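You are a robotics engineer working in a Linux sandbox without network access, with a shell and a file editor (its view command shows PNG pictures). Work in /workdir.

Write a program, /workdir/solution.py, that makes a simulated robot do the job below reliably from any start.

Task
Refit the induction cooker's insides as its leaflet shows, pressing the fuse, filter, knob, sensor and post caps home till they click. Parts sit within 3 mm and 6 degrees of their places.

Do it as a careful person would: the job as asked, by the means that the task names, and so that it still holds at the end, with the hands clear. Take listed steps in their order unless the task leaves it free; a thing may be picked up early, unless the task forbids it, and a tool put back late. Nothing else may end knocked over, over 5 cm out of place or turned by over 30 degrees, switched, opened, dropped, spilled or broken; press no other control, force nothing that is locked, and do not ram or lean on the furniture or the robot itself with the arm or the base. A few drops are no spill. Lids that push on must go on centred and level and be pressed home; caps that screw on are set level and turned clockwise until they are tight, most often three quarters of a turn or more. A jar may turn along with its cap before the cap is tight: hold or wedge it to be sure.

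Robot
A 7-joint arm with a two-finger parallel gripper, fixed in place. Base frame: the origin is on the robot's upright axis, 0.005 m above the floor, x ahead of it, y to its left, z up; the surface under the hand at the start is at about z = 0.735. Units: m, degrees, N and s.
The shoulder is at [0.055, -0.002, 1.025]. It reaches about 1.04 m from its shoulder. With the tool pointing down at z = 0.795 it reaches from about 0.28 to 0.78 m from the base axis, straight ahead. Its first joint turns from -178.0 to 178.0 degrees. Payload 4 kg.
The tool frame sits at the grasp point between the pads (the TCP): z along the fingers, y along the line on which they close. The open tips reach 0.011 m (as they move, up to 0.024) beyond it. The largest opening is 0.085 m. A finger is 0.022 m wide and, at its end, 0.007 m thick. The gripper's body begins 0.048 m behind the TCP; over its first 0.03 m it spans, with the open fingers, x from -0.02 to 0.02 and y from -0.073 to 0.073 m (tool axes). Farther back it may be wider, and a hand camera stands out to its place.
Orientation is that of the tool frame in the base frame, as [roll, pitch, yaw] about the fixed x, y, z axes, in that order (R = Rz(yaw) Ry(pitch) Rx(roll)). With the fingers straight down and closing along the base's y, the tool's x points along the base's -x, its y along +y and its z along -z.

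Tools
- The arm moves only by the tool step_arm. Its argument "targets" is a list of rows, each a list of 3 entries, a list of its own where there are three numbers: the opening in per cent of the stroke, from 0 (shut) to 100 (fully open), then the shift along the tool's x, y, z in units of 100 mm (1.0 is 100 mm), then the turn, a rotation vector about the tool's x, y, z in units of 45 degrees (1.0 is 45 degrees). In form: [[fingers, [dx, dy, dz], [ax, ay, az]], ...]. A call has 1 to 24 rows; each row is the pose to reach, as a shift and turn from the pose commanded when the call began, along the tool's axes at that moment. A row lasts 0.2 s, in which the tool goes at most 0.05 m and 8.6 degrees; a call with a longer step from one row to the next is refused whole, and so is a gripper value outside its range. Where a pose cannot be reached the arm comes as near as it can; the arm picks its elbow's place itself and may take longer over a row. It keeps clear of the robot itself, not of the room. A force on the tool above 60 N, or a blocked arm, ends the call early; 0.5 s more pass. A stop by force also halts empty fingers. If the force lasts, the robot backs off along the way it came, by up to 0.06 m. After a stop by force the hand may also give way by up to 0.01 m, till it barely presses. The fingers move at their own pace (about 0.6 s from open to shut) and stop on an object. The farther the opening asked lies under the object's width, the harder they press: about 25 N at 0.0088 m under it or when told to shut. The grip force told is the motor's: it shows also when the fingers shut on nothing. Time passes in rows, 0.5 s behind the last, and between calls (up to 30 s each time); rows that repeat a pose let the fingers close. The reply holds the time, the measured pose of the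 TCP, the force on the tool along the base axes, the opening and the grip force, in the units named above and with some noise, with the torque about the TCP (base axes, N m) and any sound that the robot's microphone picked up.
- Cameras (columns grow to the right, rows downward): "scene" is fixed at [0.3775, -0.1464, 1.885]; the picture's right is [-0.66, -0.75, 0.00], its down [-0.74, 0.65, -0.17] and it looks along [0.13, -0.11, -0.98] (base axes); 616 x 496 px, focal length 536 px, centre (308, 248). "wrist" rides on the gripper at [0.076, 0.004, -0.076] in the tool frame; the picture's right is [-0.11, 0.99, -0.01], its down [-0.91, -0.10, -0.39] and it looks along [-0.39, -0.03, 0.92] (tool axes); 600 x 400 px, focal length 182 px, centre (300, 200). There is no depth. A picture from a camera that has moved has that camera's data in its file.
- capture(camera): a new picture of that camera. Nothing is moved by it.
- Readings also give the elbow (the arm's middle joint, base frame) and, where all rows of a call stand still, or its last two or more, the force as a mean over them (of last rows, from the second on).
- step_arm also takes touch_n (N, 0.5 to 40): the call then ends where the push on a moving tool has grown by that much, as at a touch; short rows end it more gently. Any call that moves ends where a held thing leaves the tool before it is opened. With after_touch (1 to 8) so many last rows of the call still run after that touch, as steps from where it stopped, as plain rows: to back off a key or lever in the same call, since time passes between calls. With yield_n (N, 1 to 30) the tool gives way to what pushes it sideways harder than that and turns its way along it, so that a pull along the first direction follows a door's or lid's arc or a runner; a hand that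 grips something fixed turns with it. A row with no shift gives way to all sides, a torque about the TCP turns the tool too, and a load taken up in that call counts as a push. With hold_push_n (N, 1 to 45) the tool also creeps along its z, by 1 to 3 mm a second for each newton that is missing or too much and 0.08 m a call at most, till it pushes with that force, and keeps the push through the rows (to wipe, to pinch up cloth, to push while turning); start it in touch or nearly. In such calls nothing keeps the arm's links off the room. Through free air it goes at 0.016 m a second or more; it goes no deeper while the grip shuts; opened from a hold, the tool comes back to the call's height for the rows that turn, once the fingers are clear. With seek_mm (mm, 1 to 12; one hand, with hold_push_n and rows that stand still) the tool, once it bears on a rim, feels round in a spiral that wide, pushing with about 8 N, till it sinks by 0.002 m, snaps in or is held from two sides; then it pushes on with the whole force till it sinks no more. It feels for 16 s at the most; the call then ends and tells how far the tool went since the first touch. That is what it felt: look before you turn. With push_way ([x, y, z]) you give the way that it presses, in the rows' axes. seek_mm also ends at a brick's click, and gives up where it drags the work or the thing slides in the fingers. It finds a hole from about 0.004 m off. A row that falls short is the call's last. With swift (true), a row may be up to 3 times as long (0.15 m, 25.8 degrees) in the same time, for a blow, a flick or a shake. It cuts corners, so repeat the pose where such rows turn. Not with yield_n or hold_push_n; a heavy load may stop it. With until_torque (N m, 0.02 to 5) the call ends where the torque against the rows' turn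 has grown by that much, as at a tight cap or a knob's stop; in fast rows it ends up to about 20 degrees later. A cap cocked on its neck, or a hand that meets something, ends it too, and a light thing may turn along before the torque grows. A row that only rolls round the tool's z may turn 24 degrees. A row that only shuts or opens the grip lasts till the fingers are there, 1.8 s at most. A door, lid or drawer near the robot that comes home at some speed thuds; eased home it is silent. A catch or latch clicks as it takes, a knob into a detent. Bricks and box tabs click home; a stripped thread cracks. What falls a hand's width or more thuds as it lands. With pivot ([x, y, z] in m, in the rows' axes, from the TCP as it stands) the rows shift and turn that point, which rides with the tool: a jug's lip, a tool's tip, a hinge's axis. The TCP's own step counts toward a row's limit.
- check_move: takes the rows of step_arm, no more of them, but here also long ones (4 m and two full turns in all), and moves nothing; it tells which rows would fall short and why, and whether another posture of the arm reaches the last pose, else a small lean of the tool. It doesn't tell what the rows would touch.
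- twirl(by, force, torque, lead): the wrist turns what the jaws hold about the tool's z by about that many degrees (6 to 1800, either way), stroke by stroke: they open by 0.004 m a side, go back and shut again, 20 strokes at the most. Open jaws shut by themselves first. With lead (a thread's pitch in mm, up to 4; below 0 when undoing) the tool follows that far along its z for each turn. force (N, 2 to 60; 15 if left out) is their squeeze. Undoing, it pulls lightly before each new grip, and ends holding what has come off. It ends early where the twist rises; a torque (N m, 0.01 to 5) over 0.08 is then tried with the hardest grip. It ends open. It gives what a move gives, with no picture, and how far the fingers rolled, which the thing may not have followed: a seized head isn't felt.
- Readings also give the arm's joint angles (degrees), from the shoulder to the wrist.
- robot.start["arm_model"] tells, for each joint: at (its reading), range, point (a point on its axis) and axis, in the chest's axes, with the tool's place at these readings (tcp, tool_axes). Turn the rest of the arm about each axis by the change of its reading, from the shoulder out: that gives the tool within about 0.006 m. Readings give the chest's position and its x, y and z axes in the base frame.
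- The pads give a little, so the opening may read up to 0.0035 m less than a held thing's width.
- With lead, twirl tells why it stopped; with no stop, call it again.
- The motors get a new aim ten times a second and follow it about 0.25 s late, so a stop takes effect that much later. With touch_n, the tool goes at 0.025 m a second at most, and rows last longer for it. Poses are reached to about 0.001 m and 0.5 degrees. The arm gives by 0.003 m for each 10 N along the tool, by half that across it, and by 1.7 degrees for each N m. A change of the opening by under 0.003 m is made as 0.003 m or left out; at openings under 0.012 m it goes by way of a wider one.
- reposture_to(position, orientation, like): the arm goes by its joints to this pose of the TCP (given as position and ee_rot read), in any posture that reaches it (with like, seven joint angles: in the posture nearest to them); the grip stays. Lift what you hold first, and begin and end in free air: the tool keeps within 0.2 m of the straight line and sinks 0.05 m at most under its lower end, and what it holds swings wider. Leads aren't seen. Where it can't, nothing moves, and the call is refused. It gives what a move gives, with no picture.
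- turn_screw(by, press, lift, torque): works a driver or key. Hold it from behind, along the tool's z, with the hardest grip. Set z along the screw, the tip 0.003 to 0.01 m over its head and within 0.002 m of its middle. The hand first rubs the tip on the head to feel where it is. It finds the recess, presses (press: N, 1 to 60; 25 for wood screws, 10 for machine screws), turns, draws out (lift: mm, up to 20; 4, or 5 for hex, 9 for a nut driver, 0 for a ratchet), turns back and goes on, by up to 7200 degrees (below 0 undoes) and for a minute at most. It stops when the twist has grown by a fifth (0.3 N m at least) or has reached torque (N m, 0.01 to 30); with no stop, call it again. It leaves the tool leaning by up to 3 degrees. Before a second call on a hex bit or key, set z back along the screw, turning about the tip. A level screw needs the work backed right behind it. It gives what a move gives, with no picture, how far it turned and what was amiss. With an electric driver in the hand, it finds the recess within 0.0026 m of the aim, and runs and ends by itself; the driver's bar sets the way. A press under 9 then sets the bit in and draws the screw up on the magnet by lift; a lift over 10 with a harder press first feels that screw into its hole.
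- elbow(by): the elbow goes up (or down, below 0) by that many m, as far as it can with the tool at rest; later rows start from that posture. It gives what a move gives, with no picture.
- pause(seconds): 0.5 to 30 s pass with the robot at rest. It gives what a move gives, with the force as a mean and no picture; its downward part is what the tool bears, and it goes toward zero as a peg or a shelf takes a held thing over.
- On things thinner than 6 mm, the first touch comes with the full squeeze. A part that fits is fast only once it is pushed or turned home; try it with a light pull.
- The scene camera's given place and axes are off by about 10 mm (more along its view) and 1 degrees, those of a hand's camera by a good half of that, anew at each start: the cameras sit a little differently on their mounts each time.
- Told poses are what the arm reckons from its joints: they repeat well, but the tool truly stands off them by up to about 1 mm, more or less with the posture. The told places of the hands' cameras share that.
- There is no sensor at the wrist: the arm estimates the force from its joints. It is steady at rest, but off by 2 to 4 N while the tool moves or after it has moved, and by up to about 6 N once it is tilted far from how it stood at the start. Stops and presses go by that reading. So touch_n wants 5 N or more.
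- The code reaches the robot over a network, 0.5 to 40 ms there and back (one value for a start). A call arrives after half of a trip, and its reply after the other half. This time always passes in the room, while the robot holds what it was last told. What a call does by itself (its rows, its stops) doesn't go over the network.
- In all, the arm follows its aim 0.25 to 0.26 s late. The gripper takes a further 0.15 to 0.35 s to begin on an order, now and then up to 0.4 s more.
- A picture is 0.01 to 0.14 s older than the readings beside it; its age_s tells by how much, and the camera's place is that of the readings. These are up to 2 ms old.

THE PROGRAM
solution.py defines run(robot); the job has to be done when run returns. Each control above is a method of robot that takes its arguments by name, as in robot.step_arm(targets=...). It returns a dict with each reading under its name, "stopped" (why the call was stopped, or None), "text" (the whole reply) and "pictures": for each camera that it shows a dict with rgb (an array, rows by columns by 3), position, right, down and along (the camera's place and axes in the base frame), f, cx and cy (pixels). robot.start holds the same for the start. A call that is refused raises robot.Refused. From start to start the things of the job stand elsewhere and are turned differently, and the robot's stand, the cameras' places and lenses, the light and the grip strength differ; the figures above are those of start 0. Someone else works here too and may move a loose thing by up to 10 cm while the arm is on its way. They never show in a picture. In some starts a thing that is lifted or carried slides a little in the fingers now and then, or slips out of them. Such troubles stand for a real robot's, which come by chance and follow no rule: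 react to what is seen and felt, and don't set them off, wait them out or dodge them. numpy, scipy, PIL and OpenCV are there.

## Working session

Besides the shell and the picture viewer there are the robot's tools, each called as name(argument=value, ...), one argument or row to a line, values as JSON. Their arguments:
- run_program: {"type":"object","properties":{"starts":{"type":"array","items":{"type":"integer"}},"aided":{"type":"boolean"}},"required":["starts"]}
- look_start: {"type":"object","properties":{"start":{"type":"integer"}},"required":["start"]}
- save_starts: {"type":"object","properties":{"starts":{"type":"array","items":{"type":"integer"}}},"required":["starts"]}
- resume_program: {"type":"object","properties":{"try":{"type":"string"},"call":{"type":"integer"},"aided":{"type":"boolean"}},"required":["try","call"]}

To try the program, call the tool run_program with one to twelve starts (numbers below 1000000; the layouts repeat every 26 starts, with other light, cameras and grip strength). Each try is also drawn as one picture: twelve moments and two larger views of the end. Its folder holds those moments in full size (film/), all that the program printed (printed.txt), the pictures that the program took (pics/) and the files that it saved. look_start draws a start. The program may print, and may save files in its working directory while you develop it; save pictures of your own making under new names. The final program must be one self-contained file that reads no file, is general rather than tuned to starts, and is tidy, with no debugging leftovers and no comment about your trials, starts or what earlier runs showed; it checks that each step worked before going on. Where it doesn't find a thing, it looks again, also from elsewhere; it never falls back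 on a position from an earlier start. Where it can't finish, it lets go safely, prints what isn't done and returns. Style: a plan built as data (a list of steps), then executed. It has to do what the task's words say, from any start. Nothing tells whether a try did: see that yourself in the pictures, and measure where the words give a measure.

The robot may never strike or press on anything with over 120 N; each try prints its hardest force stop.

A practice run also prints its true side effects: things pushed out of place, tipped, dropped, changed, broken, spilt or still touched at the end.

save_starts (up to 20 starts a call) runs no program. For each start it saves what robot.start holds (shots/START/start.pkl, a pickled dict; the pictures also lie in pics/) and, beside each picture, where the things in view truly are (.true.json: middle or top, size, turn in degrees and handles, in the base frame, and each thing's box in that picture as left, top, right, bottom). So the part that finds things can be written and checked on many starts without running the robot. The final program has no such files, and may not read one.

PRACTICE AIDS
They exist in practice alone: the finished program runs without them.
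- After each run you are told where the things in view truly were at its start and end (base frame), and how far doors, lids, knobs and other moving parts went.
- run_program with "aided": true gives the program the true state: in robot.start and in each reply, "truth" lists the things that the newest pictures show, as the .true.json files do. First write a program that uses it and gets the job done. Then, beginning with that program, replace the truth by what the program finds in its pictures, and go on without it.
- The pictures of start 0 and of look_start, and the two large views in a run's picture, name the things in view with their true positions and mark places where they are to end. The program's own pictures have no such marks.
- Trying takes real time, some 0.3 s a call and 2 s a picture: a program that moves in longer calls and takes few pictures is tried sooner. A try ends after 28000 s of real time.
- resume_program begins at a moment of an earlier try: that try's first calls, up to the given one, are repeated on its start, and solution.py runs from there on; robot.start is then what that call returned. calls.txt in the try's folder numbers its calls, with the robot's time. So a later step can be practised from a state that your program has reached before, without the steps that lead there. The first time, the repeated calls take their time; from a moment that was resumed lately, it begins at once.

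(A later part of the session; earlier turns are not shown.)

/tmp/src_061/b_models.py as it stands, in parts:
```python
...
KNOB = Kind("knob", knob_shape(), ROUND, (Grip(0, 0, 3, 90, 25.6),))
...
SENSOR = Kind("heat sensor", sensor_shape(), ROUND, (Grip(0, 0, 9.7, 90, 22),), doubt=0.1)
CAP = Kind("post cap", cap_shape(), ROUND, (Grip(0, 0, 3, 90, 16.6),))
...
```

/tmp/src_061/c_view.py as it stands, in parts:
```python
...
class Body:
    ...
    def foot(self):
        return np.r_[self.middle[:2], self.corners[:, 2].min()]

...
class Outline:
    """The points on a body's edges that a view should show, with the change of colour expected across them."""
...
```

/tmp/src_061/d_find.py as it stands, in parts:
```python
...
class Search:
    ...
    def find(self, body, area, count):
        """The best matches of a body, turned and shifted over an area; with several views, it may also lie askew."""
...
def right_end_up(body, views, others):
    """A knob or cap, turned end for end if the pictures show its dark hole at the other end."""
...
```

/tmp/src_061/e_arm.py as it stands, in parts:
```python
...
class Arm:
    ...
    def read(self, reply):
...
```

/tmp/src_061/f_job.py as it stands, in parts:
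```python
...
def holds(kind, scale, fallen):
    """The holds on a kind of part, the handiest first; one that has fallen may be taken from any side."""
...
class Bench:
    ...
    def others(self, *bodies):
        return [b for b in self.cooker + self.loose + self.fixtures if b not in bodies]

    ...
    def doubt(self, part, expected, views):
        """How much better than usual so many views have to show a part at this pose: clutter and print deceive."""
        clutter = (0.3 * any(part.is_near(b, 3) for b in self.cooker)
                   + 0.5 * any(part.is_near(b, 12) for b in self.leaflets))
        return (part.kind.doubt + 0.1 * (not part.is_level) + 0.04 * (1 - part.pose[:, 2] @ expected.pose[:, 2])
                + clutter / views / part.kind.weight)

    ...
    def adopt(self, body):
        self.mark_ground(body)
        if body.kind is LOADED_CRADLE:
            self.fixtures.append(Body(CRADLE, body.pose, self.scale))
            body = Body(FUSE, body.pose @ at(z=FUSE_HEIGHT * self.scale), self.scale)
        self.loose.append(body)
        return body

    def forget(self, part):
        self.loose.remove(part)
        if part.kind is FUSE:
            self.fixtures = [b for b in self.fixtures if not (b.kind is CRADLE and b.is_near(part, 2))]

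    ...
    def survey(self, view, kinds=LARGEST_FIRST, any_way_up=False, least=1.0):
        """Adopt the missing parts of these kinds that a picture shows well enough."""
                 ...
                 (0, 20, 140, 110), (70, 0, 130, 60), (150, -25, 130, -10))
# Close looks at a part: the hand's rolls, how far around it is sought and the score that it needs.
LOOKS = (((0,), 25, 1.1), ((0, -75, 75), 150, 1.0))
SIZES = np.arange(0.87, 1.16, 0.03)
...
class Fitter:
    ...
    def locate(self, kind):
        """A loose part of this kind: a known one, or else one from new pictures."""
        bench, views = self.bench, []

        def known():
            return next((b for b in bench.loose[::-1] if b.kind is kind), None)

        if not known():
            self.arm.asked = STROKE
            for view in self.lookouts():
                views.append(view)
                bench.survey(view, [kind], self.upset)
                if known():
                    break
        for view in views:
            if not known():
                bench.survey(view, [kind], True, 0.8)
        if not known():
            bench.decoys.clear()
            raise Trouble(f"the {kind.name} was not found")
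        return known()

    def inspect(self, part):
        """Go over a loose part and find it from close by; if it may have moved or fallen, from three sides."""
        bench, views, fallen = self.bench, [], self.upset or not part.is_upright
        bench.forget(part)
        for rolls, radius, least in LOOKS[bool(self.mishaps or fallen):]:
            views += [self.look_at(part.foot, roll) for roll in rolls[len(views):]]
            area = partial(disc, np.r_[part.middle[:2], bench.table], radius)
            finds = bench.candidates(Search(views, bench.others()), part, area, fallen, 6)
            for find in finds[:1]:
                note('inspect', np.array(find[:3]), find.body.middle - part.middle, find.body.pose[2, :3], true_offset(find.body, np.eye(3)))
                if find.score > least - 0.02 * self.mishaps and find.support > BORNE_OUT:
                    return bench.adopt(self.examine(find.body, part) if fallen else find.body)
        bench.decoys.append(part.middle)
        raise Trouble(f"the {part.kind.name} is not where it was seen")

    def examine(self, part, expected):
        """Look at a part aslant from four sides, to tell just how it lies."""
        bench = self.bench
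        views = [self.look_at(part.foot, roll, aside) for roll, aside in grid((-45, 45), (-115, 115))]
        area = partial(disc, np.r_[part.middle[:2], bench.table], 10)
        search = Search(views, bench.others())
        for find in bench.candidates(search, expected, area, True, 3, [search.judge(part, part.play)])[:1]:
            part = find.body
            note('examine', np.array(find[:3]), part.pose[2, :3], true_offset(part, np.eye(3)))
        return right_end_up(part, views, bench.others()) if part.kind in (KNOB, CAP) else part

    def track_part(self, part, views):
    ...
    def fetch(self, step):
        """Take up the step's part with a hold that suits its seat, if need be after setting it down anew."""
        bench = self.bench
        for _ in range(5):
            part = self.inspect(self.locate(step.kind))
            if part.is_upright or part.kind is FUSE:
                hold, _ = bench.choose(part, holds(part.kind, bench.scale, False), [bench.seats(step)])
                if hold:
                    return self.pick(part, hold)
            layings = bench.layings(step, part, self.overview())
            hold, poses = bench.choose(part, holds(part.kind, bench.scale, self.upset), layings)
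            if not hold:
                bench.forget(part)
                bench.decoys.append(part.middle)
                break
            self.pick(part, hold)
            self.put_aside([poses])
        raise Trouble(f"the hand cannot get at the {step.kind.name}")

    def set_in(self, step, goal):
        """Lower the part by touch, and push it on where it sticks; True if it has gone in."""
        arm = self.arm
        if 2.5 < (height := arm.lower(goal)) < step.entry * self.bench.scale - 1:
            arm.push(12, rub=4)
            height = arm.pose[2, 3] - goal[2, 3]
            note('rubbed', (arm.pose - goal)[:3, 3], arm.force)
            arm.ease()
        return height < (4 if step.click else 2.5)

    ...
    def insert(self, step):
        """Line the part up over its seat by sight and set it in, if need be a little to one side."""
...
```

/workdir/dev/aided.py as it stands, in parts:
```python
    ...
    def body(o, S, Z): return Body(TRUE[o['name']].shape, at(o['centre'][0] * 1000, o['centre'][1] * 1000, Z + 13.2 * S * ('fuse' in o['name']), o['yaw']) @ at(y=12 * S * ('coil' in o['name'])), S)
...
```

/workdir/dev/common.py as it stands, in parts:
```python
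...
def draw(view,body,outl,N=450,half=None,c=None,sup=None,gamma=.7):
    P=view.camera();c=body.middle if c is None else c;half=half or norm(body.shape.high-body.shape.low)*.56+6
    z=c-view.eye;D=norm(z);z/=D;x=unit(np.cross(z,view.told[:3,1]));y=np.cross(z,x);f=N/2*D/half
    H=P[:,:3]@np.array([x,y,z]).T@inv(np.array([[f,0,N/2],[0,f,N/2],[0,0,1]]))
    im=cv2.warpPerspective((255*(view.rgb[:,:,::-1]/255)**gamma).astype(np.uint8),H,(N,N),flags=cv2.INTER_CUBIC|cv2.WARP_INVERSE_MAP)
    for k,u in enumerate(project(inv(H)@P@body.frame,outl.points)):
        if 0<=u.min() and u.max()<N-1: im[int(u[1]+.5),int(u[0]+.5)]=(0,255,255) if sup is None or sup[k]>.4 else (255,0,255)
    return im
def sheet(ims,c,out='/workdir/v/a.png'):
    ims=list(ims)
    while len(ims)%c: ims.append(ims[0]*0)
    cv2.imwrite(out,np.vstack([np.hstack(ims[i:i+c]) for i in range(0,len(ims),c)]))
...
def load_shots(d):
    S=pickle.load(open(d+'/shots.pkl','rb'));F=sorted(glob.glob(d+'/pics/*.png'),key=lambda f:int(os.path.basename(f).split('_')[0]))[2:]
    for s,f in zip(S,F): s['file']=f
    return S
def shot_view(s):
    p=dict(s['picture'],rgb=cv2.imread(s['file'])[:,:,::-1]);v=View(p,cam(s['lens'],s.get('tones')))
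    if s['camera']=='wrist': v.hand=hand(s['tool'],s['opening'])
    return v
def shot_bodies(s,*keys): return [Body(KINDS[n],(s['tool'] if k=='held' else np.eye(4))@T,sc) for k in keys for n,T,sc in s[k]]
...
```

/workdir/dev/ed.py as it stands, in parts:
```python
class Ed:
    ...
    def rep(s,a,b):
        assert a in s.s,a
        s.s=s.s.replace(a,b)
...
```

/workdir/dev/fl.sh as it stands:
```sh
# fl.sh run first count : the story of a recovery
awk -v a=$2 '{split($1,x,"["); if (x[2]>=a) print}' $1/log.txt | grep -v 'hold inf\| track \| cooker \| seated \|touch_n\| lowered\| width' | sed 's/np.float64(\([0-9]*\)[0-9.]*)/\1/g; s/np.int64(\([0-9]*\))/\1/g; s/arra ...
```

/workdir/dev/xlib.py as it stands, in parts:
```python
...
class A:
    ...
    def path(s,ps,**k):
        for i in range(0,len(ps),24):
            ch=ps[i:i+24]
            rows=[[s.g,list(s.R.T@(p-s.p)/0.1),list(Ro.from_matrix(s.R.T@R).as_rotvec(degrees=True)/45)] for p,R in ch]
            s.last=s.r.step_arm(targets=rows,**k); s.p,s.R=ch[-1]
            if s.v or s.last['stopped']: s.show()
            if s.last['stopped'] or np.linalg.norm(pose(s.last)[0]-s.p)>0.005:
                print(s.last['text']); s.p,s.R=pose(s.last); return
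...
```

```bash
cd /workdir && grep "rough\|calibration" runs/061_start20086/log.txt; awk '/===== heat sensor/{p=1} p' runs/061_start20173/log.txt | grep -v "^\S* \S* cooker\|touch_n" | cut -c1-170 | sed 's/np.float64//g' | head -150
```

```text
[3 4] rough [0.85 0.57] [ 488.38 -398.67  768.8 ] 0.960
[22 13] calibration [ 4.97 -0.87 10.98  0.25  0.06  0.53] [ 415.73 -423.26  736.74] [   0.06   -0.07 -137.5 ] 0.970 0.037
[22 17] calibration [ 4.97 -0.87 10.98  0.25  0.06  0.53] [ 415.73 -423.26  736.74] [   0.06   -0.07 -137.5 ] 0.970 0.037
[22 22] calibration [ 4.97 -0.87 10.98  0.25  0.06  0.53] [ 415.73 -423.26  736.74] [   0.06   -0.07 -137.5 ] 0.970 0.037
[22 26] calibration [ 5.04 -0.91 10.98  0.23  0.02  0.53] [ 423.02 -430.45  737.38] [-0.33  0.25 42.42] 0.966 0.033
[22 31] calibration [ 5.02 -0.91 10.98  0.24  0.04  0.54] [ 423.04 -430.61  737.22] [-0.27  0.2  42.43] 0.967 0.032
[22 35] calibration [ 5.09 -0.7  10.8   0.43 -0.04  0.51] [ 473.93 -412.66  737.55] [  -0.06    0.04 -137.41] 0.968 0.041
[25 39] rough [0.83 0.58] [ 429.92 -408.13  768.8 ] 0.960
[43 43] calibration [ 4.86 -0.9  11.02  0.26  0.09  0.56] [ 415.86 -423.31  736.56] [   0.08    0.02 -137.52] 0.971 0.623
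[512 111] ===== heat sensor
[516 111] inspect [1.29 0.75 0.64] [ 0.1  -0.91 -0.  ] [ 0. -0.  1.] 
[516 113] hold 29.746 24 (((23.71390699298654), (33.71390699298654), 0), array([-69.66, 524.08, 782.73,  -5.34,   0.  ,  -0.  ]))
[519 113] track [ 242.04 -491.64  758.11] 0.746
[522 113] track [ 242.03 -491.65  758.11] 0.057
[522 113] TROUBLE the heat sensor does not lie as it was seen
[534 114] inspect [1.14 0.73 0.61] [100.1   -5.01  -7.28] [0.16 0.03 0.99] 
[534 116] hold 34.305 24 (((23.71390699298654), (33.71390699298654), 0), array([-60.8 , 571.27, 775.13, -82.98,   9.32,   0.22]))
[539 116] track [ 347.02 -493.38  751.33] 0.542
[542 117] track [ 345.61 -493.97  753.3 ] 0.368
[545 117] track [ 346.77 -493.29  753.32] 0.369
[546 117] width 23.100 23.714
[553 117] held -0.566 1.017 0.342 0.360 23.100 
[556 117] held 0.166 1.169 0.367 0.360 23.100 
[560 118] lowered [-0.55  0.    3.28] 0.400
[561 118] rubbed [-1.95  1.6   3.18] [ 0.7  2.1 13.4]
[566 118] seated [-0.08  0.04  3.32] 4.764 0.724 0.470 0.491
[566 119] pressing 7.831
[572 119] lowered [ 0.6  -0.25 11.75] -3.900
[573 119] pressed 16 [ 531.2 -482.2  863. ] [ 1.4  1.4 16.5]
[574 119] pressed 26 [ 530.  -481.2  863.2] [ 0.2  2.5 28.1]
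[575 119] pressed 33 [ 529.7 -480.8  863.1] [ 1.   0.8 35.4]
[576 119] pressed 39 [ 529.1 -480.1  862.9] [ 0.   2.1 41.6]
[577 119]    >> step_arm {'hold_push_n': 45} stopped in row 7: the arm was blocked; the commanded pose is now the measured one {}
[577 119] pressed 45 [ 529.7 -480.4  863.2] [1.3 0.3 2.1]
[578 119] pressed 45 [ 525.5 -477.6  861.1] [-1.7  2.2 43.3]
[584 119] lowered [-0.5   0.15 10.45] -1.900
[585 119] pressed 16 [ 529.6 -481.9  861.8] [-0.5  2.8 17.7]
[586 119] pressed 26 [ 528.7 -481.   861.6] [-0.5  1.4 27.6]
[587 119] pressed 33 [ 528.5 -480.7  861.5] [-1.5  1.3 35.7]
[588 119] pressed 39 [ 528.4 -480.5  861.5] [-0.6  1.6 42.7]
[589 119]    >> step_arm {'hold_push_n': 45} stopped in row 23: the arm was blocked; the commanded pose is now the measured one {}
[589 119] pressed 45 [ 528.9 -481.2  862.4] [0.4 2.2 4.2]
[590 119]    >> step_arm {'hold_push_n': 45} stopped in row 23: the arm was blocked; the commanded pose is now the measured one {}
[590 119] pressed 45 [ 527.7 -479.6  861.9] [0.1 2.1 2.5]
[591 119] TROUBLE the heat sensor did not click
[606 122] inspect [1.02 0.69 0.69] [-1.3   1.47 10.08] [-0.89  0.01 -0.46] 
[619 124] examine [1.18 0.83 0.68] [-0.87 -0.05 -0.49] 
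[621 143] hold inf 24 False
[621 143] hold inf 24 False
[621 143] hold inf 24 False
[621 143] hold inf 24 False
[621 143] hold inf 24 False
[621 150] hold inf 24 False
[621 150] hold inf 24 False
[621 150] hold inf 24 False
[621 150] hold inf 24 False
[621 150] hold inf 24 False
[621 150] hold inf 24 False
[621 150] hold inf 24 False
[621 157] hold 205.832 22 (((23.71390699298654), (29.71390699298654), (170.0)), array([-45.61, 674.94, 845.78,   5.6 ,  -3.02,  -0.68]))
[625 157] track [ 530.62 -481.7   829.13] 0.774
[628 157] track [ 530.48 -481.86  829.38] 0.717
[631 157] track [ 529.57 -481.42  827.96] 0.605
[632 157] width 23.500 23.714
[635 157] aside [-23.62 541.88 782.82  50.61  30.46 -10.26] [-1.  0.  0.]
[641 157] lowered [-0.1  -0.63 -4.82] 2.900
[654 160] inspect [1.29 0.73 0.65] [-0.3   0.14 -4.01] [-1. -0.  0.] 
[667 161] examine [1.07 0.61 0.56] [-1. -0.  0.] 
[670 172] hold 92.148 24 (((23.71390699298654), (33.71390699298654), 60), array([-21.01, 556.06, 776.62,  49.27, -22.73,  19.58]))
[674 173] track [ 559.74 -210.07  760.29] 0.639
[677 173] track [ 560.09 -209.98  760.28] 0.575
[680 173] track [ 560.47 -209.74  760.27] 0.552
[681 173] width 22.900 23.714
[684 173] aside [-21.35 532.28 779.83 -53.8  -48.44 -35.41] [-0.  0.  1.]
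[691 173] lowered [0.46 0.32 0.57] 0.800
[704 175] inspect [1.32 0.77 0.65] [0.26 0.08 0.  ] [0. 0. 1.] 
[717 177] examine [1.22 0.7  0.62] [-0. -0.  1.] 
[717 179] hold 30.833 24 (((23.71390699298654), (33.71390699298654), 0), array([-22.75, 542.42, 782.17,  -5.66,  -0.16,   0.03]))
[721 179] track [ 560.12 -209.47  757.55] 0.689
[724 179] track [ 560.29 -209.71  757.55] 0.680
[727 179] track [ 560.31 -209.93  757.54] 0.553
[728 179] width 23.500 23.714
[735 179] held 0.796 0.088 0.643 0.585 23.500 
[738 180] held 0.462 0.707 0.685 0.585 23.500 
[742 180] lowered [-0.17  0.17  1.85] 0.200
[746 180] seated [-0.14  0.06  2.15] 2.269 0.752 0.831 0.828
[746 181] pressing 8.690
[751 181] lowered [0.86 0.38 1.09] -0.300
[752 181] pressed 16 [ 531.7 -482.3  852.8] [ 2.7  0.2 15.8]
[753 181] pressed 26 [ 531.1 -482.1  852.3] [ 2.3 -0.6 26.1]
[754 181]    >> step_arm {'hold_push_n': 33} None {'heard': 'snap'}
[754 181] pressed 33 [ 531.  -481.8  851.8] [ 4.3 -2.5 33.1]
[759 181] seated [0.06 0.42 0.14] 1.430 0.685 0.788 0.769
[759 181] ===== post cap
[763 181] inspect [1.52 0.87 0.65] [-0.66 -0.33 -0.  ] [ 0. -0.  1.] 
[763 183] hold 29.397 24 (((17.893220731071665), (27.893220731071665), 6), array([-62.65, 512.01, 776.77,  32.65,   3.24,  -5.05]))
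[766 183] track [ 298.21 -456.21  756.38] 0.787
[769 183] track [ 298.07 -456.39  756.38] 0.728
[772 183] track [ 298.18 -456.53  756.38] 0.571
[773 183] width 18.100 17.893
[780 183] held 0.337 0.665 0.519 0.570 18.100 
[783 184] held -0.166 0.869 0.521 0.570 18.100 
[787 184] lowered [ 0.21 -0.19  1.3 ] 0.600
[791 184] seated [-0.09  0.3   0.21] 1.119 0.811 0.566 0.438
[791 185] pressing 19.821
[798 185] lowered [ 0.29 -0.02  0.65] 2.800
[799 185]    >> step_arm {'hold_push_n': 16} None {'heard': 'snap'}
[799 185] pressed 16 [ 625.  -438.9  845.1] [ 4.  -1.4 14.4]
[804 185] seated [ 0.57 -0.02 -0.04] 0.937 0.833 0.615 0.577
[804 185] ===== post cap
[808 185] inspect [1.61 0.9  0.71] [ 0.37 -0.79  0.  ] [-0. -0.  1.] 
[808 187] hold 27.798 24 (((17.893220731071665), (27.893220731071665), 6), array([-79.38, 618.24, 776.77,   4.38,   0.46,  -5.98]))
[811 187] track [ 174.34 -610.36  756.39] 0.652
[814 187] track [ 174.5  -610.69  756.38] 0.688
[817 187] track [ 174.48 -610.73  756.38] 0.618
[818 187] width 18.100 17.893
[825 187] held -6.487 4.453 0.238 0.586 15.500 
[825 187] TROUBLE the post cap has slid in the fingers
[829 199] aside [-22.75 540.09 776.8   -6.86  -0.78  -5.65] [-0. -0.  1.]
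[835 199] lowered [ 0.12  0.06 -5.1 ] 5.300
[842 199] seated [ 0.23 -0.26 -0.18] 2.480 0.059 0.116 0.007
[845 200] seated [-0.1  -0.09  0.49] 1.476 0.008 0.138 0.115
[855 202] inspect [1.54 0.9  0.68] [ 36.89 -25.36   1.02] [-1. -0. -0.] 
[868 203] examine [1.56 0.88 0.72] [-1. -0. -0.] 
[868 203] hole False 0.6144985
[868 203] hole True 0.019408464
[871 216] hold inf 24 False
[871 216] hold inf 24 False
[871 216] hold inf 24 False
[871 216] hold inf 24 False
[871 217] hold inf 24 False
[871 224] hold inf 24 False
[871 224] hold inf 24 False
[871 224] hold inf 24 False
[871 224] hold inf 24 False
[871 224] hold inf 24 False
[871 224] hold inf 24 False
[871 224] hold 105.401 24 (((17.893220731071665), (23.893220731071665), (92.0)), array([-22.72, 574.44, 774.26, -39.03, -37.78, -46.61]))
[875 225] track [ 597.58 -236.18  757.4 ] 0.683
[878 225] track [ 597.65 -236.13  757.4 ] 0.671
[881 225] track [ 597.65 -235.99  757.39] 0.540
[882 225] width 18.500 17.893
[885 225] aside [-22.03 543.79 775.25  97.05 -29.41  -4.16] [ 0. -0.  1.]
[892 225] lowered [-0.07  0.1  -0.45] 2.200
[905 227] inspect [1.62 0.89 0.72] [ 0.08 -0.1  -4.  ] [0. 0. 1.] 
[918 228] examine [1.64 0.89 0.75] [ 0. -0.  1.] 
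[918 228] hole True 0.016658783
[918 228] hole True 0.009809732
[918 228] hole True 0.007180929
[918 228] hole True 0.0028817654
[918 230] hold 29.166 24 (((17.893220731071665), (27.893220731071665), 0), array([-23.77, 546.51, 775.73,   5.77,  -0.  ,  -0.  ]))
[922 230] track [ 560.36 -220.03  756.37] 0.775
[925 230] track [ 560.57 -220.33  756.36] 0.710
[928 230] track [ 560.58 -220.59  756.36] 0.620
[929 230] width 18.100 17.893
[936 230] held -11.586 0.821 0.174 0.596 14.500 
[936 230] TROUBLE the post cap has slid in the fingers
[940 242] aside [-23.75 546.28 775.82  -6.25   0.1   -0.01] [ 0. -0.  1.]
[946 242] lowered [-0.1  -0.05 -4.92] 2.400
```

```bash
cd /workdir && export OMP_NUM_THREADS=1; python3 - <<'E'
exec(open('/workdir/dev/common.py').read())
S=load_shots('runs/061_start20173'); ims=[]
b=[x for x in shot_bodies([s for s in S if s['call']==539][0],'loose') if x.kind is SENSOR][0]
for s in S:
    if 523<=s['call']<=545:
        v=shot_view(s); ims.append(draw(v,b,Outline(b,v),N=300,half=45))
for s in S:
    if s['call'] in (556,566):
        v=shot_view(s); b=[x for x in shot_bodies(s,'loose','held') if x.kind is SENSOR][0]; ims.append(draw(v,b,Outline(b,v),N=300,half=35))
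sheet(ims,4)
E
sed -n 1,215p src/d_find.py
```

```text
# ---------------------------------------------------------------- finding things

Patch = namedtuple("Patch", "points tones inside")
Find = namedtuple("Find", "score likeness support body")


def grid(*axes):
    return np.stack(np.meshgrid(*axes), -1).reshape(-1, len(axes))


def with_rim(mask, width):
    return cv2.distanceTransform(np.uint8(~mask), cv2.DIST_L2, 3).ravel() <= width


def plumb(body, spots, side=1):
    """The height and colour of a body over these (x, y), seen from above (side 1) or below (-1)."""
    far = np.r_[body.middle[:2], side * 1e5]
    depth, colour, _ = body.cast(far, (np.c_[spots, np.zeros(len(spots))] - far) / 1e5)
    return side * (1e5 - np.minimum(depth, 2e5)), colour


def breadth(body):
    return np.median(body.shape.high - body.shape.low) * body.scale


def sector(height, step, radii=(330, 980), azimuths=(-108, 40)):
    """Spots on the table around the robot."""
    spots = grid(*[np.arange(-radii[1], radii[1], step)] * 2)
    spots = spots[(np.digitize(norm(spots, axis=1), radii) == 1) & (np.digitize(heading(spots.T), azimuths) == 1)]
    return np.c_[spots + SHOULDER[:2], np.full(len(spots), height)]


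def disc(middle, radius, step):
    spots = grid(*[np.arange(-(radius // step), radius // step + 1) * step] * 2, [0])
    return middle + spots[norm(spots, axis=1) <= radius]


def put(body, place):
    """The body with its middle at a place (x, y, z, turn)."""
    return body.posed(at(*place) @ pose(-body.middle) @ body.pose)


def peaks(places, scores, apart, period, count):
    """The best places that differ from each other."""
    places = places[np.argsort(-scores)[:20000]]
    for _ in range(count):
        if len(places):
            yield places[0]
            off = places - places[0]
            places = places[(norm(off[:, :2], axis=1) > apart) | (abs(wrap(off[:, 3], period)) > 30)]


def climb(match, place, steps):
    for shrink in (1, 1, 0.5, 0.25, 0.125):
        places = place + grid(*[(-step, 0, step) if step else (0,) for step in steps]) * shrink
        place = places[match(places).argmax()]
    return place


def best_first(finds):
    return sorted(finds, key=lambda find: -find.score)


class Backdrop:
    """A picture, set against what the table and the known bodies account for."""

    def __init__(self, view, known):
        self.view = view
        self.seen = tone(cv2.GaussianBlur(view.rgb, (0, 0), 0.6))
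        self.background = np.tile(np.float32([*view.tones[0], 1e5]), (*view.rgb.shape[:2], 1))
        self.add(*known, *[view.hand] * bool(view.hand))

    def add(self, *bodies):
        rows, columns = self.view.rgb.shape[:2]
        for body in bodies:
            corners = np.clip(project(self.view.camera(), body.corners), 0, (columns - 1, rows - 1)).astype(int)
            pixels = grid(*[np.arange(low, high, 2) for low, high in zip(corners.min(0), corners.max(0))])
            depth, tones = self.render(pixels + 0.5, [body])
            front = depth < self.background[pixels[:, 1], pixels[:, 0], 3]
            for du, dv in grid((0, 1), (0, 1)):
                self.background[pixels[front, 1] + dv, pixels[front, 0] + du] = np.c_[tones, depth][front]
        self.unexplained = self.seen - self.background[..., :3]

    def render(self, pixels, bodies):
        depth, owner, colour, normal = self.view.trace(pixels, bodies)
        return depth, self.view.tones[colour] - np.outer((owner >= 0) * (1 - abs(normal[:, 2])), (SIDE_SHADE, 0, 0))

    def plan_patch(self, body):
        """Points on and around a body, as from straight above."""
        low, high = body.corners.min(0), body.corners.max(0)
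        for pitch in (np.sqrt(breadth(body) * 0.6), 1.8):
            xs, ys = (np.arange(low[k] - 2.5 * pitch, high[k] + 3 * pitch, pitch) for k in (0, 1))
            (top, colour), (bottom, _) = (plumb(body, grid(xs, ys), side) for side in (1, -1))
            inside = top > bottom
            if inside.mean() > 0.1:
                break
        keep = with_rim(inside.reshape(len(ys), -1), 2)
        heights = NearestNDInterpolator(grid(xs, ys)[inside], (top + bottom)[inside] / 2)(grid(xs, ys))
        return Patch(np.c_[grid(xs, ys), heights][keep] - body.middle, self.view.tones[colour[keep]], inside[keep])

    def seen_patch(self, body):
        """Points on and around a body, as this picture would show it."""
        view = self.view
        corners = np.clip(project(view.camera(), body.corners), -100, 700)
        low, high, distance = corners.min(0), corners.max(0), apply(view.camera(), body.middle)[2]
        pitch = max(1, np.sqrt((high - low).prod()) / 32)
        rim = max(2.5 * pitch, np.sqrt(breadth(body)) * view.optics[0] / max(distance, 50))
        xs, ys = (np.arange(low[k] - rim, high[k] + rim, pitch) for k in (0, 1))
        depth, tones = self.render(grid(xs, ys), [body])
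        inside = depth < 1e4
        keep = with_rim(inside.reshape(len(ys), -1), rim / pitch) | ~inside.any()
        points = view.eye + view.rays(grid(xs, ys)) * np.where(inside, depth, distance)[:, None]
        return Patch(points[keep] - body.middle, tones[keep], inside[keep])

    def likeness(self, patch, places):
        """For each place (x, y, z, turn), how well the patch accounts for the picture there: at best 1."""
        if len(places) > 1000:
            return np.hstack([self.likeness(patch, part) for part in np.array_split(places, len(places) // 500)])
        frames = np.zeros((len(places), 4, 4))
        frames[:, :3, :3] = Rotation.from_rotvec(places[:, 3:] * UP, degrees=True).as_matrix()
        frames[:, :3, 3], frames[:, 3, 3] = places[:, :3], 1
        points = np.float32(np.c_[patch.points, np.ones(len(patch.points))])
        u, v, depth = np.float32(self.view.camera() @ frames).swapaxes(0, 1) @ points.T
        depth = np.maximum(depth, 10)
        seen = cv2.remap(self.unexplained, u / depth, v / depth, cv2.INTER_LINEAR)
        behind = cv2.remap(self.background, u / depth, v / depth, cv2.INTER_NEAREST)
        visible = np.float32(depth < behind[..., 3] + 2)
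        own, count = visible * patch.inside, visible.sum(1) + 1e-3
        alike, total = 0, 0.002 * count
        for k, allowance in enumerate((0.95, 0.75, 0.75)):
            a, b = seen[..., k] * visible, (np.float32(patch.tones[:, k]) - behind[..., k]) * own
            sum_a, sum_b = a.sum(1), b.sum(1)
            alike += 2 * ((a * b).sum(1) - allowance * sum_a * sum_b / count)
            total += (a * a + b * b).sum(1) - allowance * (sum_a ** 2 + sum_b ** 2) / count
        return alike / total * np.minimum(1, own.sum(1) / (0.5 * patch.inside.sum() + 1e-3))

    def by_stripes(self, body, area, count):
        """Poses of the heat sink at which the picture has the stripes of its fins."""
        spots, pitch = area(6), FIN_PITCH * body.scale
        low, high = spots.min(0) - 40, spots.max(0) + 40
        xs, ys = (np.arange(low[k], high[k], 2) for k in (0, 1))
        plane = grid(xs, ys, [np.median(spots[:, 2]) + 2 * body.middle[2]]).reshape(len(ys), -1, 3)
        pixels = project(self.view.camera(), plane)
        flat = sample(self.seen[..., 0], pixels)
        bare = (sample(self.background[..., 3], pixels, cv2.INTER_NEAREST) > apply(self.view.camera(), plane)[..., 2])
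        flat = np.tanh(12 * (cv2.GaussianBlur(flat, (0, 0), 0.5) - cv2.GaussianBlur(flat, (0, 0), 1.5))) * bare
        column, row = np.round((spots - low)[:, :2] / 2).astype(int).T
        places, scores = [], []
        for turn in range(0, 180, 5):
            way = at(yaw=turn)[:3, 0]
            wave = np.complex64(flat * np.exp(2j * np.pi * np.float32(plane @ way / pitch)))
            wave = cv2.GaussianBlur(np.dstack([wave.real, wave.imag]), (0, 0), 6)[row, column] @ (1, 1j)
            onto_gap = wrap((np.angle(wave) / (2 * np.pi) + 0.5) * pitch - spots @ way, pitch)
            places.append(np.c_[spots + np.outer(onto_gap, way) + (0, 0, body.middle[2]), np.full(len(spots), turn)])
            scores.append(abs(wave))
        for place in peaks(np.vstack(places), np.hstack(scores), 40, 30, count):
            for shift in np.arange(-1, 1.1, 0.5) * pitch:
                yield body.posed(put(body, place).pose @ at(shift))


class Search:
    """Seeks things in what some pictures show beyond the known bodies."""

    def __init__(self, views, known=()):
        self.views, self.known = views, list(known)
        self.backdrops = [Backdrop(view, known) for view in views]

    def add(self, body):
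        self.known.append(body)
        for backdrop in self.backdrops:
            backdrop.add(body)

    def matcher(self, patch_of, body, average=np.mean):
        """A function that gives the pictures' likeness to a body at some places."""
        patches = [(backdrop, patch_of(backdrop, body)) for backdrop in self.backdrops]
        return lambda places: average([b.likeness(patch, np.array(places)) for b, patch in patches], 0)

    def judge(self, body, spread):
        """Fit a body that is nearly in place to its edges, and tell how well it matches the pictures."""
        move, support = fit([body], self.views, spread, self.known, stages=FAR_OFF if spread is ASKEW else NEAR)
        body = body.posed(move @ body.pose)
        (likeness,) = self.matcher(Backdrop.seen_patch, body, np.median)([np.r_[body.middle, 0]])
        return Find(likeness + support, likeness, support, body)

    def ranked(self, guesses, finds=()):
        return best_first([*finds, *(self.judge(guess, guess.play) for guess in guesses)])

    def settled(self, body, steps):
        return put(body, climb(self.matcher(Backdrop.seen_patch, body), np.r_[body.middle, 0], steps))

    def by_colour(self, body, area, count):
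        """Poses of a body, on any of the spots that area(step) lists, at which the pictures have its colours."""
        step, period, view = min(breadth(body) / 3, 25), body.period, self.views[0]
        turn = 0 if period == ROUND else min(np.degrees(step / body.radius), 20)
        match, steps = self.matcher(Backdrop.plan_patch, body), np.array([step, step, 0, turn]) / 2
        spots, turns = area(step) + (0, 0, body.middle[2]), np.arange(0, period, turn or period)
        spots = spots[view.shows(project(view.camera(), spots), -60)]
        if not len(spots):
            return []
        places = np.c_[np.repeat(spots, len(turns), 0), np.tile(turns, len(spots))]
        places = [climb(match, place, steps) for place in peaks(places, match(places), 2.5 * step, period, 4 * count)]
        origin, arm = put(body, places[match(places).argmax()]).pose[:3, 3], body.middle - body.pose[:3, 3]
        about = [np.r_[apply(at(*origin, yaw), arm), yaw] for yaw in range(0, period, 3)]
        places = np.array(places + [climb(match, about[match(about).argmax()], steps / 2)])
        return [self.settled(put(body, p), steps) for p in peaks(places, match(places), 2.5 * step, period, count)]

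    def find(self, body, area, count):
        """The best matches of a body, turned and shifted over an area; with several views, it may also lie askew."""
        finds = self.ranked(self.by_colour(body, area, count))
        if body.kind is HEAT_SINK and body.is_upright:
            finds = self.ranked(self.backdrops[0].by_stripes(body, area, count), finds)
            fins_off = [body.posed(find.body.pose @ at(fins * FIN_PITCH * body.scale))
                        for find in finds[:1] for fins in (-2, -1, 1, 2)]
```

View /workdir/v/a.png

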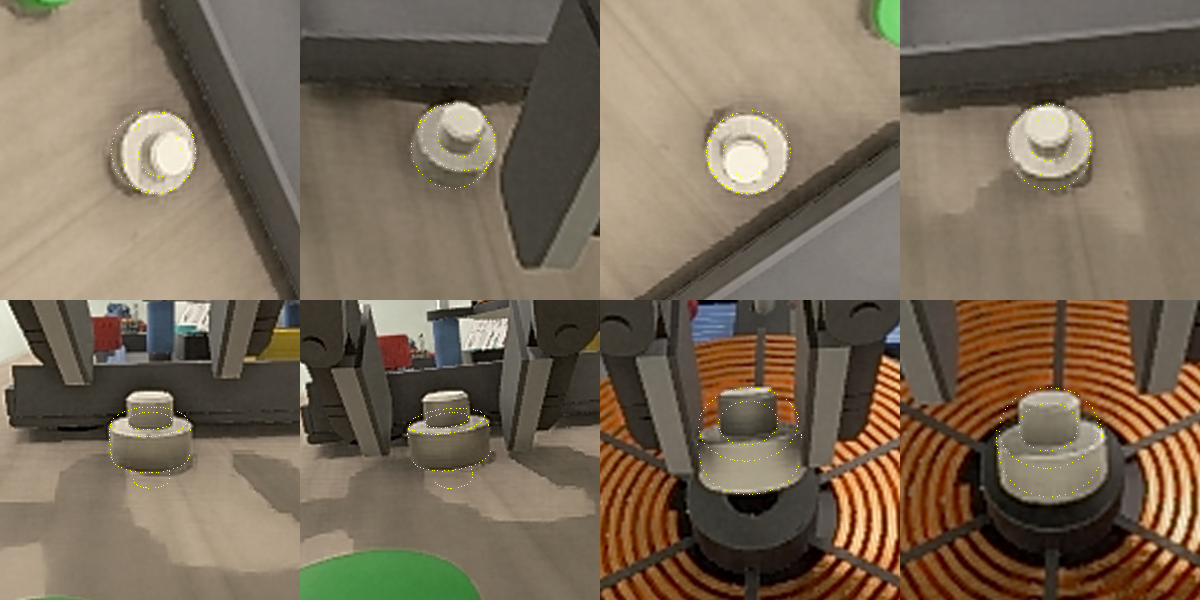

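```bash
cd /workdir && sed -n 215,312p src/d_find.py; grep -h "inspect" runs/061_*/log.txt | tr -d '[]' | awk '{print $4}' | sort -n | head -12 | tr '\n' ' '
```

```text
                        for find in finds[:1] for fins in (-2, -1, 1, 2)]
            finds = self.ranked(fins_off, finds)
        if len(self.views) > 1:
            finds += [self.judge(self.settled(find.body, (2, 2, 5, 0)), ASKEW) for find in finds[:count]]
        return best_first(finds)

    def find_any_size(self, kind, scales, area):
        finds = []
        for *_, body in self.find(Body(kind, np.eye(4), np.median(scales)), area, 3)[:1]:
            for scale in scales:
                finds += self.find(Body(kind, np.eye(4), scale), partial(disc, body.foot, 60), 2)
        return best_first(finds)


def right_end_up(body, views, others):
    """A knob or cap, turned end for end if the pictures show its dark hole at the other end."""
    height, votes = body.shape.high[2], 0
    for view in views:
        eye = apply(inv(body.frame), view.eye)
        points = apply(body.frame, np.c_[np.vstack([arc(0, 0, 2), arc(0, 0, 6)]), np.full(48, height * (eye[2] > 0))])
        pixels = project(view.camera(), points)
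        in_sight = view.shows(pixels) & (view.trace(pixels, [body, view.hand, *others])[1] == 0)
        if abs(unit(eye)[2]) > 0.35 and in_sight.mean() > 0.8:
            middle, ring = tone(sample(view.rgb, pixels.reshape(2, -1, 2)))[..., 0]
            note('hole', eye[2] > 0, np.median(ring) - np.percentile(middle, 25))
            votes += np.sign(eye[2]) * (np.median(ring) - np.percentile(middle, 25) - HOLE_SHADE)
    return body.posed(body.pose @ at(z=height * body.scale) @ turned(x=180)) if votes > 0 else body


# ---------------------------------------------------------------- calibration

LENS_SPREAD = np.array([7, 7, 10, 0.6, 0.6, 0.6])


def learn_table(view, height):
    pixels = project(view.camera(), sector(height, 12, (520, 800), (-75, -15)))
    if view.shows(pixels).any():
        view.tones[0] = np.median(tone(sample(view.rgb, pixels[None, view.shows(pixels)])[0]), 0)


def learn_cast(view, bodies):
    """Take the camera's colour cast from the light and the dark faces of known bodies."""
    backdrop = Backdrop(view, bodies)
    known, light = backdrop.background[..., 3] < 1e4, backdrop.background[..., 0] > 2.4
    casts = [np.median(backdrop.unexplained[faces], 0) for faces in (known & light, known & ~light) if faces.any()]
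    view.tones[1:] += np.mean(casts or [0], 0) * np.array([0.5, 1, 1])


def fit_lens(view, bodies, spread, stages):
    """Correct the camera's place till the bodies lie on their edges, and tell how well they do."""
    for windows in stages:
        outlines = [Outline(body, view, [b for b in bodies if b is not body], 3) for body in bodies]
        view.lens[:], _, support = fit_edges(outlines, lambda x: [view.camera(x) @ b.frame for b in bodies],
                                             view.lens, spread, windows)
    return share(support)


def seek_lens(view, bodies, spread, guesses):
    trials = []
    for view.lens[:] in guesses:
        trials.append((fit_lens(view, bodies, spread, ((8, 6, 4, 3), (2, 1.5, 1))), tuple(view.lens)))
    support, view.lens[:] = max(trials)
    return support


def lens_from_fingers(views):
    """Place the hand's camera by the fingers, which stand out dark in the brightest of all its views."""
    view = copy(views[0])
    view.rgb = np.max([v.rgb for v in views], 0)
    guesses = grid((-7, 0, 7), (-7, 0, 7), (-12, 0, 12), [0], [0], [0])
    return seek_lens(view, [view.hand], (10, 10, 10, 0.02, 0.02, 0.02), guesses)


def lens_from_chassis(views, chassis):
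    """Fit the hand's camera and the chassis' pose and size together; gives the chassis and its poorest support."""
    lens = views[0].lens

    def changed(x):
        return Body(CHASSIS, chassis.pose @ pose(x[6:9], x[9:12]), chassis.scale + x[12] / 100)

    def cameras(x):
        return [v.camera(x[:6]) @ b.frame for v in views for b in (changed(x), v.hand)]

    for windows in ((8, 6, 4), (4, 3, 2), (1.5, 1, 1)):
        outlines = [Outline(b, v, pitch=pitch) for v in views for b, pitch in ((chassis, 1.5), (v.hand, 6))]
        x, _, support = fit_edges(outlines, cameras, np.r_[lens, np.zeros(7)],
                                  np.r_[LENS_SPREAD, 20, 20, 20, 0.05, 0.05, 5, 5], windows)
        lens[:], chassis = x[:6], changed(x)
    return chassis, min(share([s]) for s in support[::2])


def lens_from_known(view, chassis):
    """Place the fixed camera by the chassis, whose true pose is known."""
    scales = chassis.scale * np.arange(0.94, 1.07, 0.03)
    finds = Search([view]).find_any_size(CHASSIS, scales, partial(disc, chassis.foot, 90))
    shifts = [apply(inv(view.told) @ chassis.frame @ inv(find.body.frame), view.eye) for find in finds[:4]]
    guesses = [np.zeros(6)] + [np.r_[shift, 0, 0, 0] for shift in shifts if norm(shift) < 120]
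    return seek_lens(view, [chassis], 2 * LENS_SPREAD, guesses)
0.73 1.02 1.04 1.08 1.14 1.17 1.18 1.23 1.24 1.25 1.25 1.26 
```

```bash
cd /workdir && export OMP_NUM_THREADS=1; python3 - <<'E'
import sys; sys.path.insert(0,'dev')
from ed import Ed
with Ed('src/d_find.py') as e:
    e.rep('''    """A knob or cap, turned end for end if the pictures show its dark hole at the other end."""
    height, votes = body.shape.high[2], 0
    for view in views:
''','''    """The body; a knob or cap is turned end for end if the pictures show its dark hole at the other end."""
    height, votes = body.shape.high[2], 0
    for view in views if body.kind in (KNOB, CAP) else ():
''')
with Ed('src/f_job.py') as e:
    e.rep('''        return right_end_up(part, views, bench.others()) if part.kind in (KNOB, CAP) else part
''','''        return right_end_up(part, views, bench.others())
''')
    e.rep('''# Close looks at a part: the hand's rolls, how far around it is sought and the score that it needs.
LOOKS = (((0,), 25, 1.1), ((0, -75, 75), 150, 1.0))''','''# Close looks at a part: the hand's rolls, how far around it is sought, the score that it needs, and any way up or not.
LOOKS = (((0,), 25, 1.1, False), ((0, -75, 75), 150, 1.0, True))''')
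    e.rep('''        bench, views, fallen = self.bench, [], self.upset or not part.is_upright
        bench.forget(part)
        for rolls, radius, least in LOOKS[bool(self.mishaps or fallen):]:''','''        bench, views = self.bench, []
        bench.forget(part)
        for rolls, radius, least, any_way_up in LOOKS[bool(self.mishaps or self.upset or not part.is_upright):]:''')
    e.rep("part, area, fallen, 6)","part, area, any_way_up, 6)")
    e.rep('''                    return bench.adopt(self.examine(find.body, part) if fallen else find.body)
''','''                    return bench.adopt(self.examine(find.body, part) if any_way_up
                                       else right_end_up(find.body, views, bench.others()))
''')
    e.rep("holds(part.kind, bench.scale, self.upset), layings)","holds(part.kind, bench.scale, self.upset or not part.is_upright), layings)")
    e.rep("bench.survey(view, [kind], self.upset)","bench.survey(view, [kind], self.upset or self.mishaps > 0)")
    e.rep('''        return height < (4 if step.click else 2.5)''','''        return height < max(step.entry / 4, 4 if step.click else 2.5)''')
    e.rep('''                + clutter / views / part.kind.weight)''','''                + clutter / views / part.kind.weight + 0.03 * max(0, self.table - 3 - part.foot[2]))''')
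E
sh dev/build.sh; python3 - <<'E'
exec(open('/workdir/dev/common.py').read())
import re
V=[]
def note(*a):
    if a[0]=='hole': V.append((round(float(a[2]),3),tag))
for d in sorted(glob.glob('runs/061_*')+glob.glob('runs/03[78]_*')):
    S=load_shots(d)
    for blk in open(d+'/log.txt').read().split('=====')[1:]:
        name=blk.split('\n')[0].strip()
        if name in('knob','post cap'):
            c=int(re.search(r'\[(\d+) \d+\] inspect',blk)[1]); i=[k for k,s in enumerate(S) if s['call']==c][0]
            L=shot_bodies(S[i+1],'loose')
            if L and L[-1].kind.name==name: tag=(d[5:],c); right_end_up(L[-1],[shot_view(S[i])],shot_bodies(S[i],'loose','cooker'))
V.sort(); print(len(V),V[:3],V[-6:])
E
```

```text
unused ['NAMES']
no such attr set() unused attr {'__getattr__'}
144 [(-0.024, ('037_start53', 447)), (-0.023, ('038_start74', 244)), (-0.02, ('038_start71', 515))] [(0.024, ('061_start20086', 571)), (0.024, ('061_start20173', 1027)), (0.025, ('061_start20173', 296)), (0.026, ('038_start69', 513)), (0.026, ('061_start20055', 254)), (0.028, ('037_start56', 338))]
```

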